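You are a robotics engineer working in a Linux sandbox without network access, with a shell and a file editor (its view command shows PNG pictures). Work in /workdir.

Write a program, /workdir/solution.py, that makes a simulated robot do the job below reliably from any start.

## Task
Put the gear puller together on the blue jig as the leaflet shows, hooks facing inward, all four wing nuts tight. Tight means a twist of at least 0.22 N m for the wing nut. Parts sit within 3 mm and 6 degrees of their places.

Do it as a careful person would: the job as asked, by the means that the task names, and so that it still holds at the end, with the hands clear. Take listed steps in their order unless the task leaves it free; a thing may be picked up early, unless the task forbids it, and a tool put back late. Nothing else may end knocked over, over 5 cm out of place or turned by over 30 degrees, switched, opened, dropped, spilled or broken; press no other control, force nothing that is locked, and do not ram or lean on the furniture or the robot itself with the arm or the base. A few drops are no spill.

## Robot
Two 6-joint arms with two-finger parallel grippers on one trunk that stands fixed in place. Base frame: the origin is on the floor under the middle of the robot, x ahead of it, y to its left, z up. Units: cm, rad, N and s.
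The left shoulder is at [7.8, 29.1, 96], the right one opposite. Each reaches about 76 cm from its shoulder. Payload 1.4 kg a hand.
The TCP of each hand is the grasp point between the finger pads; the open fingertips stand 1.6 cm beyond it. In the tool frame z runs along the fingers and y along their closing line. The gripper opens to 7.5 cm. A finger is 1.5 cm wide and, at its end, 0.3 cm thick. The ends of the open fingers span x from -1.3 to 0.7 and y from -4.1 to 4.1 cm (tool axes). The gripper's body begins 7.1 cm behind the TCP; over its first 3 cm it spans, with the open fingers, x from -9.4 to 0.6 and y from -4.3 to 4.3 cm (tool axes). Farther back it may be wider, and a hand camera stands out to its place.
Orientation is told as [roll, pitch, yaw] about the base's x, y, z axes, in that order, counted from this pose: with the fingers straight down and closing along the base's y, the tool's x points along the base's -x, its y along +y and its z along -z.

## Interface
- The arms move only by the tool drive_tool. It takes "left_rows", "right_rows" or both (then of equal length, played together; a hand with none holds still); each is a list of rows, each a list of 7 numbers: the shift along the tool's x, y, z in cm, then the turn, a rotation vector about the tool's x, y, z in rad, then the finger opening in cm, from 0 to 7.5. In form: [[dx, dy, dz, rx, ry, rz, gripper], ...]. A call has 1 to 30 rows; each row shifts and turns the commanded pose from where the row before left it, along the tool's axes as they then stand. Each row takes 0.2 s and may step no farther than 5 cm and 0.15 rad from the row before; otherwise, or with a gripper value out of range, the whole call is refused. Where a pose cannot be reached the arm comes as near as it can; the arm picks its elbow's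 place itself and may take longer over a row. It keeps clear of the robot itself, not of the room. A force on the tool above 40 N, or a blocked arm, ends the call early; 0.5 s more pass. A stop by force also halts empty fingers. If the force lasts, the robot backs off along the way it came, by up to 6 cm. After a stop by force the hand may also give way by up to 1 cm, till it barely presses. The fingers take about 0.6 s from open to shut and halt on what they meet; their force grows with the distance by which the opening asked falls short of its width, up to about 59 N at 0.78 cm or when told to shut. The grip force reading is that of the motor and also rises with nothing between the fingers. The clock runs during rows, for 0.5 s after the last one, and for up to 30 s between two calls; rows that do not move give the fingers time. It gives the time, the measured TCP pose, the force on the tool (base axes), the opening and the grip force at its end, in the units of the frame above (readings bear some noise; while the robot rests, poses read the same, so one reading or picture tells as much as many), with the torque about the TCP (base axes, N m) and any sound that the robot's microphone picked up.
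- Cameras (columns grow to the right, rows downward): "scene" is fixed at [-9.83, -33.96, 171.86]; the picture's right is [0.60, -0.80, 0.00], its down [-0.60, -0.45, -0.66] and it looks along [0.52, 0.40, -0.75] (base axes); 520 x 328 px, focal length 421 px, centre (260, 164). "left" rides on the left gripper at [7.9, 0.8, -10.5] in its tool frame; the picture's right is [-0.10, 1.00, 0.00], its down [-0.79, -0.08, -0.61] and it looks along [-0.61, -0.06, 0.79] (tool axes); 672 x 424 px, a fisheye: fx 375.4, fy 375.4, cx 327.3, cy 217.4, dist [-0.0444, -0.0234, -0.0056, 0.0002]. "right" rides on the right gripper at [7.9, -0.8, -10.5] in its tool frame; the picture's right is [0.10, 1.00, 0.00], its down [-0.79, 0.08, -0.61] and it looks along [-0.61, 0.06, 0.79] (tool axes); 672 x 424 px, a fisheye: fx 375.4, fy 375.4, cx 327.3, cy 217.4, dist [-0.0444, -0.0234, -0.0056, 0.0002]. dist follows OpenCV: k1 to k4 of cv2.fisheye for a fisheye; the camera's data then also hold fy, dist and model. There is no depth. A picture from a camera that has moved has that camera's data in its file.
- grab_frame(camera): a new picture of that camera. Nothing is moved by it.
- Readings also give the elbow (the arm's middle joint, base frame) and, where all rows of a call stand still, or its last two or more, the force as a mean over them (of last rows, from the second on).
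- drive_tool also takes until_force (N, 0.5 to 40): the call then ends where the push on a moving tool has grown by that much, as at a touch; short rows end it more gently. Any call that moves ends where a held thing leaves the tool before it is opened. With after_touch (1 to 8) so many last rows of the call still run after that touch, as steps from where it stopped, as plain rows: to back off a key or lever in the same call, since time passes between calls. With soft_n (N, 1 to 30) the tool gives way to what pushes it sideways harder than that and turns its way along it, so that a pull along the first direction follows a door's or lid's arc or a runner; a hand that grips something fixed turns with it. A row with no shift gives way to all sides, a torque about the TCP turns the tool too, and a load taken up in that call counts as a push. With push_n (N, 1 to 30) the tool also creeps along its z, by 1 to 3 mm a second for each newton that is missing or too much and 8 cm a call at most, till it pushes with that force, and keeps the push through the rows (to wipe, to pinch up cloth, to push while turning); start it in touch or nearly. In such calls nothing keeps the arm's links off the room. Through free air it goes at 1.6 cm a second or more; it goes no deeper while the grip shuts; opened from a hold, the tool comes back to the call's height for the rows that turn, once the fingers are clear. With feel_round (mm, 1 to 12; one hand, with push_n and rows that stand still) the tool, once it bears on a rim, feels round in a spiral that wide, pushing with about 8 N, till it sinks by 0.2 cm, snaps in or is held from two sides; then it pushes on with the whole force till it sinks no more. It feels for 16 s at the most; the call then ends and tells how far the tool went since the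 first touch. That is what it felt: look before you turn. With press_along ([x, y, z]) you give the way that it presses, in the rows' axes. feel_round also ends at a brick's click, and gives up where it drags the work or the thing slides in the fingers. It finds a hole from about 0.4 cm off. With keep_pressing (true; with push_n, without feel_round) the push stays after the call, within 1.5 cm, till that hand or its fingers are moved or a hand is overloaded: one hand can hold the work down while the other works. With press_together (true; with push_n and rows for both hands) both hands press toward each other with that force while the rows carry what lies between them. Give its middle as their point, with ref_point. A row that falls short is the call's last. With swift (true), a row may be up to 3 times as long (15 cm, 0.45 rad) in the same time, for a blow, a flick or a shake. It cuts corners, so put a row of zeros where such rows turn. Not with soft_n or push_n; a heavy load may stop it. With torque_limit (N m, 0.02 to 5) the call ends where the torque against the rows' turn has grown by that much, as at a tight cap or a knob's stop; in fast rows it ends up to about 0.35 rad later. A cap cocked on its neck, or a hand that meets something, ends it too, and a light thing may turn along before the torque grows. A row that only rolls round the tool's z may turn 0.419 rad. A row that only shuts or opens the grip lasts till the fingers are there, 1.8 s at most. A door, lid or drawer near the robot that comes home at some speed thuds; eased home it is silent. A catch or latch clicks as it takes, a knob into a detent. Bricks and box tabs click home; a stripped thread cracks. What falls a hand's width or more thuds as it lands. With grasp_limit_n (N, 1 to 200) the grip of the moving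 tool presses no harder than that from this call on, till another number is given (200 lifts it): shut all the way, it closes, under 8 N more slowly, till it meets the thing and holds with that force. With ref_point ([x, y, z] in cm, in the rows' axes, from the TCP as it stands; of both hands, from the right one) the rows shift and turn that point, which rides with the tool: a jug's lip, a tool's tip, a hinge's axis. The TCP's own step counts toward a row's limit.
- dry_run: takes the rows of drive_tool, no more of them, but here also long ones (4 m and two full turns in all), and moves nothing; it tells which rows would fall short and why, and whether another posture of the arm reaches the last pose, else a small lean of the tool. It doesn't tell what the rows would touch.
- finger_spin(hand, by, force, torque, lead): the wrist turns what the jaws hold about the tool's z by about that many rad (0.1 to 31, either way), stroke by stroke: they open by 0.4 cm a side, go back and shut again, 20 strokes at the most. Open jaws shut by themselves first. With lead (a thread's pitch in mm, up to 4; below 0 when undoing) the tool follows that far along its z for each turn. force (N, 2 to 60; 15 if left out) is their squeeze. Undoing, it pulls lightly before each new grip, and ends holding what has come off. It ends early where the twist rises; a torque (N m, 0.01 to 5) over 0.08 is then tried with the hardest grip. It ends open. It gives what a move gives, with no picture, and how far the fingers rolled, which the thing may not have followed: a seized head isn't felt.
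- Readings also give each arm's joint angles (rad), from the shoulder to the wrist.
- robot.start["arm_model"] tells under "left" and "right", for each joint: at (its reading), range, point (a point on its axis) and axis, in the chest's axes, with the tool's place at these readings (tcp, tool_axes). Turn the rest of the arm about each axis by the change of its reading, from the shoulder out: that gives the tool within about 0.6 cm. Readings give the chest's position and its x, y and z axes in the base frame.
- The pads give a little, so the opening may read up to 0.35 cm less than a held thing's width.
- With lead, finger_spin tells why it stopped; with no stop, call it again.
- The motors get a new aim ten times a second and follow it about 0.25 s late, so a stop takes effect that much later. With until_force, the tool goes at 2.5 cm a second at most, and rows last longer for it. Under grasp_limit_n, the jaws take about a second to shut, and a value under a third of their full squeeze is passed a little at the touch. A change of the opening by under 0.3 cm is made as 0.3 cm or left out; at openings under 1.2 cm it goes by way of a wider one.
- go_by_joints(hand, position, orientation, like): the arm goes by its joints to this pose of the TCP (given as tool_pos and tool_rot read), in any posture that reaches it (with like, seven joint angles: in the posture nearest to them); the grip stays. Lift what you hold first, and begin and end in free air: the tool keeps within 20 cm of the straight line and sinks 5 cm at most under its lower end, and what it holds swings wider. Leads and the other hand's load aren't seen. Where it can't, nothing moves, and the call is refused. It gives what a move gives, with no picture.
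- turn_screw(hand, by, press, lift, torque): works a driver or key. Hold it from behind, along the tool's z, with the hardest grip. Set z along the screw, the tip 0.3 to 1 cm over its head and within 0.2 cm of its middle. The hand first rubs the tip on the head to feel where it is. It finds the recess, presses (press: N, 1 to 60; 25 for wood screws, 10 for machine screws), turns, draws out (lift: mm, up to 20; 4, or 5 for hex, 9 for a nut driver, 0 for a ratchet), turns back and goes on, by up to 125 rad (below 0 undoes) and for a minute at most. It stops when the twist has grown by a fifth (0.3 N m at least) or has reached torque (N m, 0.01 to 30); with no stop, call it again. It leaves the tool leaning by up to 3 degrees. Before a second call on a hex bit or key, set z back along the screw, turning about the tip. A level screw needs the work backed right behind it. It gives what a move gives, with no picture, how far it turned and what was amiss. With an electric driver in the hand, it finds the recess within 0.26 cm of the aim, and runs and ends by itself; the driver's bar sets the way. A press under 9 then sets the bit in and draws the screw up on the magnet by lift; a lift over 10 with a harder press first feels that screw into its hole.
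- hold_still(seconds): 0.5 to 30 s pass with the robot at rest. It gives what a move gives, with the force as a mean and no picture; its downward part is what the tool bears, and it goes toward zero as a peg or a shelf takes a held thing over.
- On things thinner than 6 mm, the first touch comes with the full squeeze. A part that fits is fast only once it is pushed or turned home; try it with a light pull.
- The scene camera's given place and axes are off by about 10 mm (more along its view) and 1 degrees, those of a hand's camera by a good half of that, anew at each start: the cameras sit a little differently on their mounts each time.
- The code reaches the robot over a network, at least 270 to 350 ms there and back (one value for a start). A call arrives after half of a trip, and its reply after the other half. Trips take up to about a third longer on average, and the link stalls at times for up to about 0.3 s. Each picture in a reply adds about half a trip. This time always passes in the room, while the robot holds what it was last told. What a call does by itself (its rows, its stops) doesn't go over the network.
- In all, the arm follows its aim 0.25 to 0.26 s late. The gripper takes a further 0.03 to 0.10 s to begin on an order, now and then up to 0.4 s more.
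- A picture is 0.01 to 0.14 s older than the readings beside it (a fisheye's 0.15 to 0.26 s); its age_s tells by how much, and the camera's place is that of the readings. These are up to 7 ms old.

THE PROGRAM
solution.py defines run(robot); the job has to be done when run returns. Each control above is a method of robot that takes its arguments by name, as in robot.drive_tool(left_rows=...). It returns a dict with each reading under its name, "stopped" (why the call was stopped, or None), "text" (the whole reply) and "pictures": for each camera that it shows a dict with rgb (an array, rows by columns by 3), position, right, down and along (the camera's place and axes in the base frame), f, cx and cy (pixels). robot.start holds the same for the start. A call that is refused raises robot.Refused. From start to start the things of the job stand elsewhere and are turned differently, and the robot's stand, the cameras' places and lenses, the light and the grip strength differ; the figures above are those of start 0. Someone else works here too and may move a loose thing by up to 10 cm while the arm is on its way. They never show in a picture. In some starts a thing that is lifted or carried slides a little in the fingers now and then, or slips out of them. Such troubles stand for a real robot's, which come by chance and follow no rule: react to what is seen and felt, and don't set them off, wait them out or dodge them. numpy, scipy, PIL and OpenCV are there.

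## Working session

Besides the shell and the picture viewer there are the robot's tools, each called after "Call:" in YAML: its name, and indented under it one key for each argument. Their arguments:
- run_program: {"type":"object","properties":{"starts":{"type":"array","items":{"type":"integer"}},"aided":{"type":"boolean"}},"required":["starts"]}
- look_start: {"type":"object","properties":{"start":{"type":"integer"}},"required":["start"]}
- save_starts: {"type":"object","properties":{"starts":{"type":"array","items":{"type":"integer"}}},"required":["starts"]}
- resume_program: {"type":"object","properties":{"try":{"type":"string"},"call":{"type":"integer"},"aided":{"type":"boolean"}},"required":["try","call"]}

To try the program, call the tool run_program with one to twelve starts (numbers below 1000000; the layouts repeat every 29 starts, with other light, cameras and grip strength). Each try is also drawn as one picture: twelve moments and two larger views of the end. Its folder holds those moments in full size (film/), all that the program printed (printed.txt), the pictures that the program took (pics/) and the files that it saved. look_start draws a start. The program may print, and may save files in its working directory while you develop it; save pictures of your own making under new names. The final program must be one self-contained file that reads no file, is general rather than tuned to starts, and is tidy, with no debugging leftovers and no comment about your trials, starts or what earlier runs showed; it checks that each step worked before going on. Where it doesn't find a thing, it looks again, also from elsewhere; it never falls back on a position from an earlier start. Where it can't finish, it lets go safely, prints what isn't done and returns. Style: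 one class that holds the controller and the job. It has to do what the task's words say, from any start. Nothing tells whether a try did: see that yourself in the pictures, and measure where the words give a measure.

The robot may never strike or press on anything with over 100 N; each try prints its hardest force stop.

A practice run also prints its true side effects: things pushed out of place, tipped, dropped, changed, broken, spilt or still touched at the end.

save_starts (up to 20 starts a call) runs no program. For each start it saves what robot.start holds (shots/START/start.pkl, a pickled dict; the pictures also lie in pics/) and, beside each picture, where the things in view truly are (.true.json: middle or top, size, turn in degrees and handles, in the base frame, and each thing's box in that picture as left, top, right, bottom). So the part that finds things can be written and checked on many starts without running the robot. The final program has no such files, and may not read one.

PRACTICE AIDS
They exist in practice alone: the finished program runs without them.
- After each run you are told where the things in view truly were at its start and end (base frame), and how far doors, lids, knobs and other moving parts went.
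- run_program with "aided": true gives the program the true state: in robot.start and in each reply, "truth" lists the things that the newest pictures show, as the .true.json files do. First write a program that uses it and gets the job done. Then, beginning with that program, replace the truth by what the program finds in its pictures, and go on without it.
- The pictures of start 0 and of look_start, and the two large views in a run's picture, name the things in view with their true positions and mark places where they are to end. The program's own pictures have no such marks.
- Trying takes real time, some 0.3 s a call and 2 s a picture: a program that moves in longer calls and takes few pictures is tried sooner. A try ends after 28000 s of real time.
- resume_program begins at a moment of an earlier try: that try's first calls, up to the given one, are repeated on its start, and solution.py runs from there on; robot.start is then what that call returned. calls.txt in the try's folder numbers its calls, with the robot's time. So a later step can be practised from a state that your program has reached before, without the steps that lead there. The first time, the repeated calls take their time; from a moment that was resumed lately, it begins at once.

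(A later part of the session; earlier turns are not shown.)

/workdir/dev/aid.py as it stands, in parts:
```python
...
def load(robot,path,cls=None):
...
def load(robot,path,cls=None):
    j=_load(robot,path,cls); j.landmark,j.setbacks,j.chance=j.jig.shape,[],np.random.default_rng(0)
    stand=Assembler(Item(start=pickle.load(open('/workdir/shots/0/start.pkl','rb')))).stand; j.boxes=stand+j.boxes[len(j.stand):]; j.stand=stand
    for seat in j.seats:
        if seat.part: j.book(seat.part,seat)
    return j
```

View /workdir/tmp/a.png

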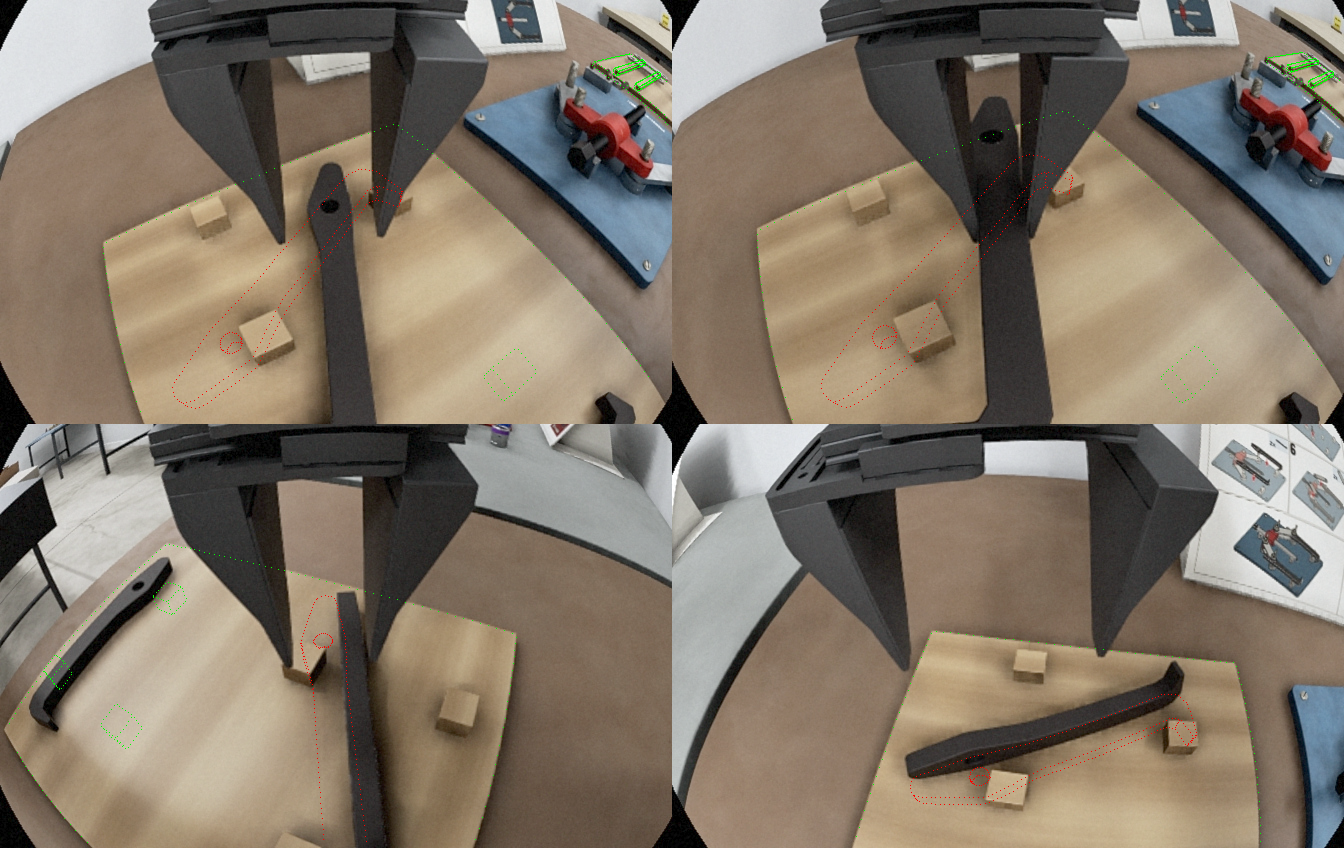

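```bash
cd /workdir && python3 - <<'E'
import glob,pickle,numpy as np
for f in sorted(glob.glob('runs/03[245]_*/state_s0.pkl')):
    d=pickle.load(open(f,'rb')); print(f[5:17],[round(float(np.degrees(np.arctan2(p[1,0],p[0,0])))) for p in d['fixtures']],end=' | ')
print()
for f in sorted(glob.glob('tmp/det_bak/*.pkl')):
    d=pickle.load(open(f,'rb')); print(f[12:],[round(float(np.degrees(np.arctan2(p[1,0],p[0,0])))) for p in d['fixtures']],end=' | ')
E
echo; sed -n '/seat 1[1-4] washer/,/seat 15/p' runs/035_start94/log.txt | grep -v ' jig \|identify\|review\|slot' | cut -c1-150 | sed -n '1,140p'
```

```text
032_start29/ [0, 0, -5] | 032_start32/ [3, 0, -179] | 032_start33/ [1, 1, -170] | 032_start37/ [0, 0, 1] | 032_start39/ [-1, -4, -176] | 032_start42/ [1, 1, -2] | 032_start44/ [0, 0, -1] | 032_start48/ [0, 0, -7] | 032_start51/ [-2, -2, -5] | 032_start53/ [-3, -3, 1] | 032_start54/ [0, 0, 0] | 034_start61/ [3, 0, 1] | 034_start66/ [0, 0, 1] | 034_start67/ [0, 0, -1] | 034_start68/ [-1, -3, -176] | 034_start71/ [1, 1, -2] | 034_start73/ [0, 0, -1] | 034_start76/ [1, -2, 1] | 034_start77/ [0, 1, -7] | 034_start82/ [-3, -3, 2] | 034_start83/ [0, 0, 1] | 034_start85/ [1, 2, 7] | 035_start100 [1, 1, -2] | 035_start101 [-2, -2, -6] | 035_start103 [-1, -10, -7] | 035_start88/ [2, 2, -178] | 035_start89/ [-2, -2, -1] | 035_start90/ [3, 0, 1] | 035_start92/ [1, 1, 3] | 035_start93/ [0, 1, 9] | 035_start94/ [-1, -1, -5] | 035_start95/ [0, 0, 1] | 035_start98/ [0, 0, 14] | 035_start99/ [-1, -1, -1] | 
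det0.pkl [0, -1, -5] | det1.pkl [2, 2, 2] | det10.pkl [-1, -4, -176] | det11.pkl [0, 0, 14] | det12.pkl [-1, -1, -1] | det13.pkl [1, 2, -2] | det14.pkl [-2, -2, -7] | det15.pkl [0, 0, -1] | det16.pkl [-1, -10, -7] | det17.pkl [-2, -2, 4] | det18.pkl [1, -2, 1] | det19.pkl [1, 0, -6] | det2.pkl [-2, -2, -1] | det20.pkl [1, 1, -6] | det21.pkl [2, 2, -13] | det23.pkl [0, 0, 1] | det25.pkl [0, 0, -180] | det26.pkl [-1, -1, 14] | det27.pkl [1, 2, 7] | det28.pkl [1, 0, -3] | det3.pkl [3, 0, 1] | det4.pkl [1, 1, -171] | det5.pkl [1, 1, 3] | det6.pkl [0, 1, 9] | det7.pkl [-1, -1, -5] | det8.pkl [0, 0, 1] | det9.pkl [0, 0, -1] | 
######## seat 11 washer t 767.7 cpu 57 real 13.2
448 === move washer washer left True 2.14 [38.0, -9.0, 75.5] 20.05 2.20 767.70
453 refit washer 0.76 [ -0.7  -4.2   0.1 | -0.1  -0.0  -0.3]
462 reach [  0.7   1.1   2.0 |  1.7  -1.6  -0.6]
463 shut 2.20 2.07 60.10
465 held washer 0.78 [  0.1  -0.5   0.4 | -1.5  -0.8  -0.6] 2.07
469 held washer 0.77 [  0.2  -0.2  -0.5 | -1.0  -0.1  -0.1] 2.07
469 aimed [ -1.1   0.3  16.7 |  0.4  -0.9  -0.1]
470 tap [ -1.7   2.9   9.5 |  0.6  -0.3   0.3]
471 shaken [ -2.1   0.6   9.4 |  0.9  -0.3  -0.3]
475 aslant [ -1.7   0.8   9.8 |-11.3  -2.2   0.1]
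476 dragged [ -1.7   0.5   9.4 |-11.1  -1.8   0.9]
477 levelled [ -1.0   1.6   9.2 | -0.8  -0.0   0.0]
480 held washer 0.79 [  0.0  -0.3  -0.1 | -0.4  -0.0  -0.0] 2.07
483 aimed [  1.4   0.8  16.4 | -0.8  -0.7  -0.3]
484 tap [ -1.4  -1.4   9.5 | -1.0   0.0  -0.2]
485 shaken [ -0.7   1.5   9.1 | -0.7   0.0  -0.4]
489 aslant [ -2.5   0.5   9.1 |  3.6 -10.9  -0.0]
490 dragged [ -0.6   0.3   8.6 |  3.8 -10.3  -0.4]
491 levelled [  2.6   1.5   3.5 |  0.2  -0.5   0.4]
492 seat washer 0.66 [  0.0  -0.1   6.4 | -0.1   0.3   0.0] else (0.66, array([ 0.01, -0.03,  0.63, -0.01,  0.01,  0.  ]))
492 verdict 0.66 [  0.0  -0.1   6.4 | -0.1   0.3   0.0]
495 seat washer 0.75 [  0.2  -0.3   0.2 |  0.2   0.1   0.0] else (0.66, array([-0.03, -0.05,  0.17, -0.05,  0.06, -0.  ]))
495 verdict 0.75 [  0.2  -0.3   0.2 |  0.2   0.1   0.0]
STATE s12 495
######## seat 12 washer t 854.1 cpu 59 real 14.6
495 === move washer washer left True 2.55 [38.0, -14.8, 75.5] 25.05 2.20 854.10
498 refit washer 0.74 [ -0.9  -5.1   0.2 | -0.2   0.0  -0.6]
506 reach [  0.9  -0.0   0.7 |  0.5  -0.4   0.4]
507 shut 2.20 2.04 60.30
509 held washer 0.68 [  0.3  -0.6   1.3 | -1.2  -2.2  -1.6] 2.04
513 held washer 0.73 [  0.1  -0.2  -0.3 | -0.9  -0.6  -0.4] 2.04
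514 aimed [ -0.2   0.8  16.3 | -0.6  -0.7  -0.1]
515 tap [ -1.5  -2.3   9.5 | -0.8  -0.3  -0.1]
516 shaken [ -0.7   0.2   9.1 | -0.7  -0.4  -0.5]
519 aslant [  1.2  -3.1   4.8 |  5.3  10.5  -0.1]
520 dragged [  0.4   0.3   2.2 |  5.3  10.6   0.1]
521 levelled [  2.9  -1.5   2.9 |  0.1   0.2  -0.2]
522 seat washer 0.39 [  0.0   0.0   7.1 | -0.1   0.1   0.0] else (0.66, array([-0.  ,  0.02,  0.52,  0.04,  0.03, -0.  ]))
522 verdict 0.66 [ -0.0   0.2   5.2 |  2.6   1.7  -0.0]
525 seat washer 0.68 [  0.3   0.3   0.1 |  0.1   0.1   0.0] else (0.44, array([-0.  ,  0.04,  0.22,  0.02,  0.03,  0.  ]))
525 verdict 0.68 [  0.3   0.3   0.1 |  0.1   0.1   0.0]
STATE s13 525
######## seat 13 washer t 906.3 cpu 61 real 15.6
525 === move washer washer left True 5.33 [37.9, -20.6, 75.5] 30.17 2.20 906.30
528 refit washer 0.72 [  1.1  -7.1   0.2 | -0.2  -0.0  -0.1]
532 reach [  0.9   0.4   0.6 |  0.8  -0.1  -0.3]
533 shut 2.20 2.07 60.00
535 held washer 0.77 [ -0.0  -0.1   0.2 | -2.6  -3.4  -2.0] 2.07
539 held washer 0.76 [  0.2  -0.0  -0.1 |  0.2  -0.6  -0.3] 2.07
540 aimed [ -1.2  -1.1  14.5 |  0.2   0.3   0.1]
541 tap [ -0.4   0.9   9.1 |  0.5   0.6   0.0]
542 shaken [ -0.2   2.3   9.3 |  0.8   0.6  -0.2]
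545 aslant [  0.9   0.2   9.6 | -3.1  11.8  -0.1]
546 dragged [ -0.2   0.3   8.8 | -3.1  11.9   0.6]
547 levelled [  4.0   0.7   8.6 | -0.7   0.1   0.4]
550 held washer 0.77 [  0.1  -0.0   0.1 | -1.0   0.1   0.3] 2.07
553 aimed [  1.0   2.7  15.2 | -0.0  -0.9   0.2]
554 tap [ -1.4   1.5   9.4 | -0.5   0.1  -0.0]
555 shaken [ -1.6   0.3   9.3 | -0.4   0.2  -0.4]
559 aslant [ -0.2   1.9   9.9 | -2.0  12.2   0.3]
560 dragged [ -1.6   1.4   9.4 | -2.0  12.3   0.5]
561 levelled [  2.1   1.7   8.7 | -0.6  -0.0   0.5]
564 held washer 0.75 [  0.0  -0.0  -0.0 | -0.3   0.0   0.1] 2.07
567 aimed [  0.5   2.2  16.2 | -0.2  -0.0   0.0]
568 tap [ -1.3   2.1   9.5 | -0.7   1.0  -0.0]
569 shaken [ -1.2   2.4   9.5 | -0.6   1.0  -0.1]
573 aslant [ -0.0   2.1   9.9 | -2.9  12.0   0.2]
574 dragged [ -1.8   0.9   9.2 | -2.9  12.1   0.2]
575 levelled [  2.2   1.8   8.8 | -0.4   0.2   0.2]
578 held washer 0.78 [ -0.0  -0.1  -0.1 |  0.5  -0.2  -0.3] 2.07
581 aimed [  0.3   2.5  13.7 |  0.4   1.0   0.2]
582 tap [ -3.0   1.9   9.6 | -0.2   1.9   0.1]
583 shaken [ -2.9   2.5   9.4 |  0.1   1.9  -0.5]
587 aslant [ -0.1   0.3   9.7 | -3.1  11.6  -0.2]
588 dragged [ -1.7   0.1   9.0 | -3.2  11.8   0.1]
589 levelled [  2.2   0.7   8.9 | -0.3   0.1   0.2]
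592 held washer 0.78 [ -0.0   0.1   0.0 | -0.8  -0.4  -0.2] 2.07
594 aimed [  1.0   0.3  13.1 | -0.4  -0.4   0.0]
595 tap [ -1.0  -1.0   9.4 | -0.6   0.3  -0.2]
596 shaken [ -0.5   0.3   9.1 | -0.4   0.3  -0.6]
599 aslant [  1.0  -1.1   9.4 | -3.5  11.8  -0.2]
600 dragged [ -0.1  -0.8   8.8 | -3.5  11.8   0.1]
601 levelled [  3.9   0.0   8.7 | -0.0   0.2   0.2]
604 held washer 0.79 [  0.0  -0.1   0.1 | -0.3  -0.2  -0.2] 2.07
605 aimed [  1.2  -0.1  16.1 |  0.0  -0.0  -0.1]
606 tap [ -7.8   1.0   9.2 |  0.4   1.7  -0.2]
607 shaken [ -7.1   1.0   9.4 |  0.5   1.6  -0.4]
611 aslant [  2.0   0.1  10.0 | -4.1  11.3   0.1]
612 dragged [  0.2  -0.8   9.5 | -4.1  11.4   0.4]
613 levelled [  3.9  -0.6   8.9 | -0.4   0.4   0.4]
616 held washer 0.75 [ -0.0   0.0  -0.1 |  0.0   0.2   0.0] 2.07
619 aimed [ -1.0  -0.2  13.2 | -0.3   0.6  -0.2]
620 tap [ -1.3   1.6   9.4 | -0.4   1.1   0.3]
621 shaken [ -1.7  -0.2   9.4 | -0.2   1.1  -0.3]
625 aslant [ -1.2   0.9   9.9 | -2.7  12.0   0.0]
626 dragged [ -2.6   1.2   9.6 | -2.8  12.2   0.5]
627 levelled [  1.3   1.5   8.9 | -0.5   0.1   0.4]
628 !! trouble a washer would not go into its place
641 refit washer 0.77 [ -3.6   8.2  -0.3 |  0.2   0.0   0.5]
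641 === move washer washer left True 1.60 [47.6, 41.5, 75.4] 5.17 2.20 1117.40
644 refit washer 0.74 [  0.4   0.8  -0.1 |  0.0   0.0   0.4]
649 reach [ -0.1  -0.8   0.5 |  0.1  -0.3  -0.3]
650 shut 2.20 0.00 36.90
651 !! trouble a washer was missed
654 refit washer 0.75 [ -3.8   2.8  -0.1 | -0.0  -0.0  -0.2]
654 === move washer washer left True 1.63 [47.2, 41.2, 75.4] 5.12 2.20 1136.20
657 refit washer 0.77 [  1.6   0.7  -0.2 |  0.1  -0.0  -0.4]
660 reach [  0.7   1.0   0.3 | -0.1   0.1  -0.0]
661 shut 2.20 0.00 45.60
662 !! trouble a washer was missed
665 refit washer 0.78 [  0.3  -1.3  -0.1 |  0.0   0.0   0.1]
665 === move washer washer left True 1.64 [47.3, 41.3, 75.3] 5.08 2.20 1152.80
668 refit washer 0.69 [ -0.8  -0.1  -0.0 |  0.0  -0.0   0.2]
675 reach [ -0.4  -0.6   1.4 | -0.4   0.0   0.3]
676 shut 2.20 0.00 45.50
677 !! trouble a washer was missed
680 refit washer 0.72 [  1.4   1.8   0.0 | -0.0  -0.0  -0.3]
680 === move washer washer left True 1.74 [47.1, 41.4, 75.3] 5.11 2.20 1174.90
683 refit washer 0.69 [ -1.5  -0.5  -0.1 |  0.0  -0.0  -0.1]
690 reach [ -1.2   0.4  -1.4 | -0.2  -0.1   0.3]
691 shut 2.20 0.00 46.60
692 !! trouble a washer was missed
695 refit washer 0.71 [  0.2  -0.1   0.0 | -0.0  -0.0  -0.2]
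695 === move washer washer left True 1.75 [47.2, 41.3, 75.3] 4.91 2.20 1196.40
698 refit washer 0.77 [  3.7   0.4  -0.1 |  0.0  -0.0   0.5]
703 reach [  0.5   0.2   0.0 | -0.1   0.3   0.6]
704 shut 2.20 0.00 45.60
705 !! trouble a washer was missed
708 refit washer 0.79 [ -1.2  -0.4   0.0 | -0.0   0.0   0.1]
708 === move washer washer left True 1.93 [47.2, 41.5, 75.3] 5.16 2.20 1217.80
711 refit washer 0.79 [ -2.8  -0.9   0.0 | -0.0  -0.0   0.3]
715 reach [  0.6  -0.0   1.0 | -0.1   1.4  -0.8]
716 shut 2.20 0.00 46.30
717 !! trouble a washer was missed
720 refit washer 0.78 [ -1.2   1.0   0.0 |  0.0  -0.0   0.1]
720 === move washer washer left True 1.95 [47.2, 41.1, 75.3] 4.78 2.20 1238.20
723 refit washer 0.77 [  5.1   0.6  -0.0 | -0.0   0.0  -0.2]
731 reach [  0.3  -0.2   1.5 |  0.3  -0.0   0.4]
732 shut 2.20 0.00 46.20
```

```bash
cd /workdir; ls; ls src dev; wc -l src/*
```

```text
__pycache__
dev
pics
runs
shots
solution.py
src
src_ctx10_start
src_ctx10a
src_ctx3
src_ctx5
src_ctx6
src_ctx7a
src_ctx8a
src_ctx9a
start0
tmp
dev:
aid.py
ba.py
ba2.py
base.py
body.py
body2.py
body3.py
body4.py
body5.py
brass.py
build.sh
cal.py
chk1.py
chk2.py
data.py
det.py
e1.py
e10.py
e11.py
e12.py
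e2.py
e3.py
e4.py
e5.py
e6.py
e7.py
e8.py
e9.py
fake.py
far.py
farjaw.py
fitshape.py
fric.py
fric2.py
full.py
geo.py
hooks.py
jigfit.py
kin.py
lib.py
mont.py
moves.py
offcal.py
pic.py
plansim.py
seat_t.py
show.py
st.py
steps.py
sub.py
taps.py
truths.py
wash.py
x1.py
x2.py
zoom.py

src:
a_geom.py
b_shapes.py
c_arm.py
d_ctl.py
e_cal.py
e_see.py
e_sur.py
f_plan.py
g_job.py
h_place.py
i_nut.py
j_main.py
z_run.py
   427 src/a_geom.py
   209 src/b_shapes.py
   123 src/c_arm.py
   250 src/d_ctl.py
   115 src/e_cal.py
   207 src/e_see.py
    76 src/e_sur.py
   166 src/f_plan.py
    85 src/g_job.py
   241 src/h_place.py
   135 src/i_nut.py
    91 src/j_main.py
     4 src/z_run.py
  2129 total
```

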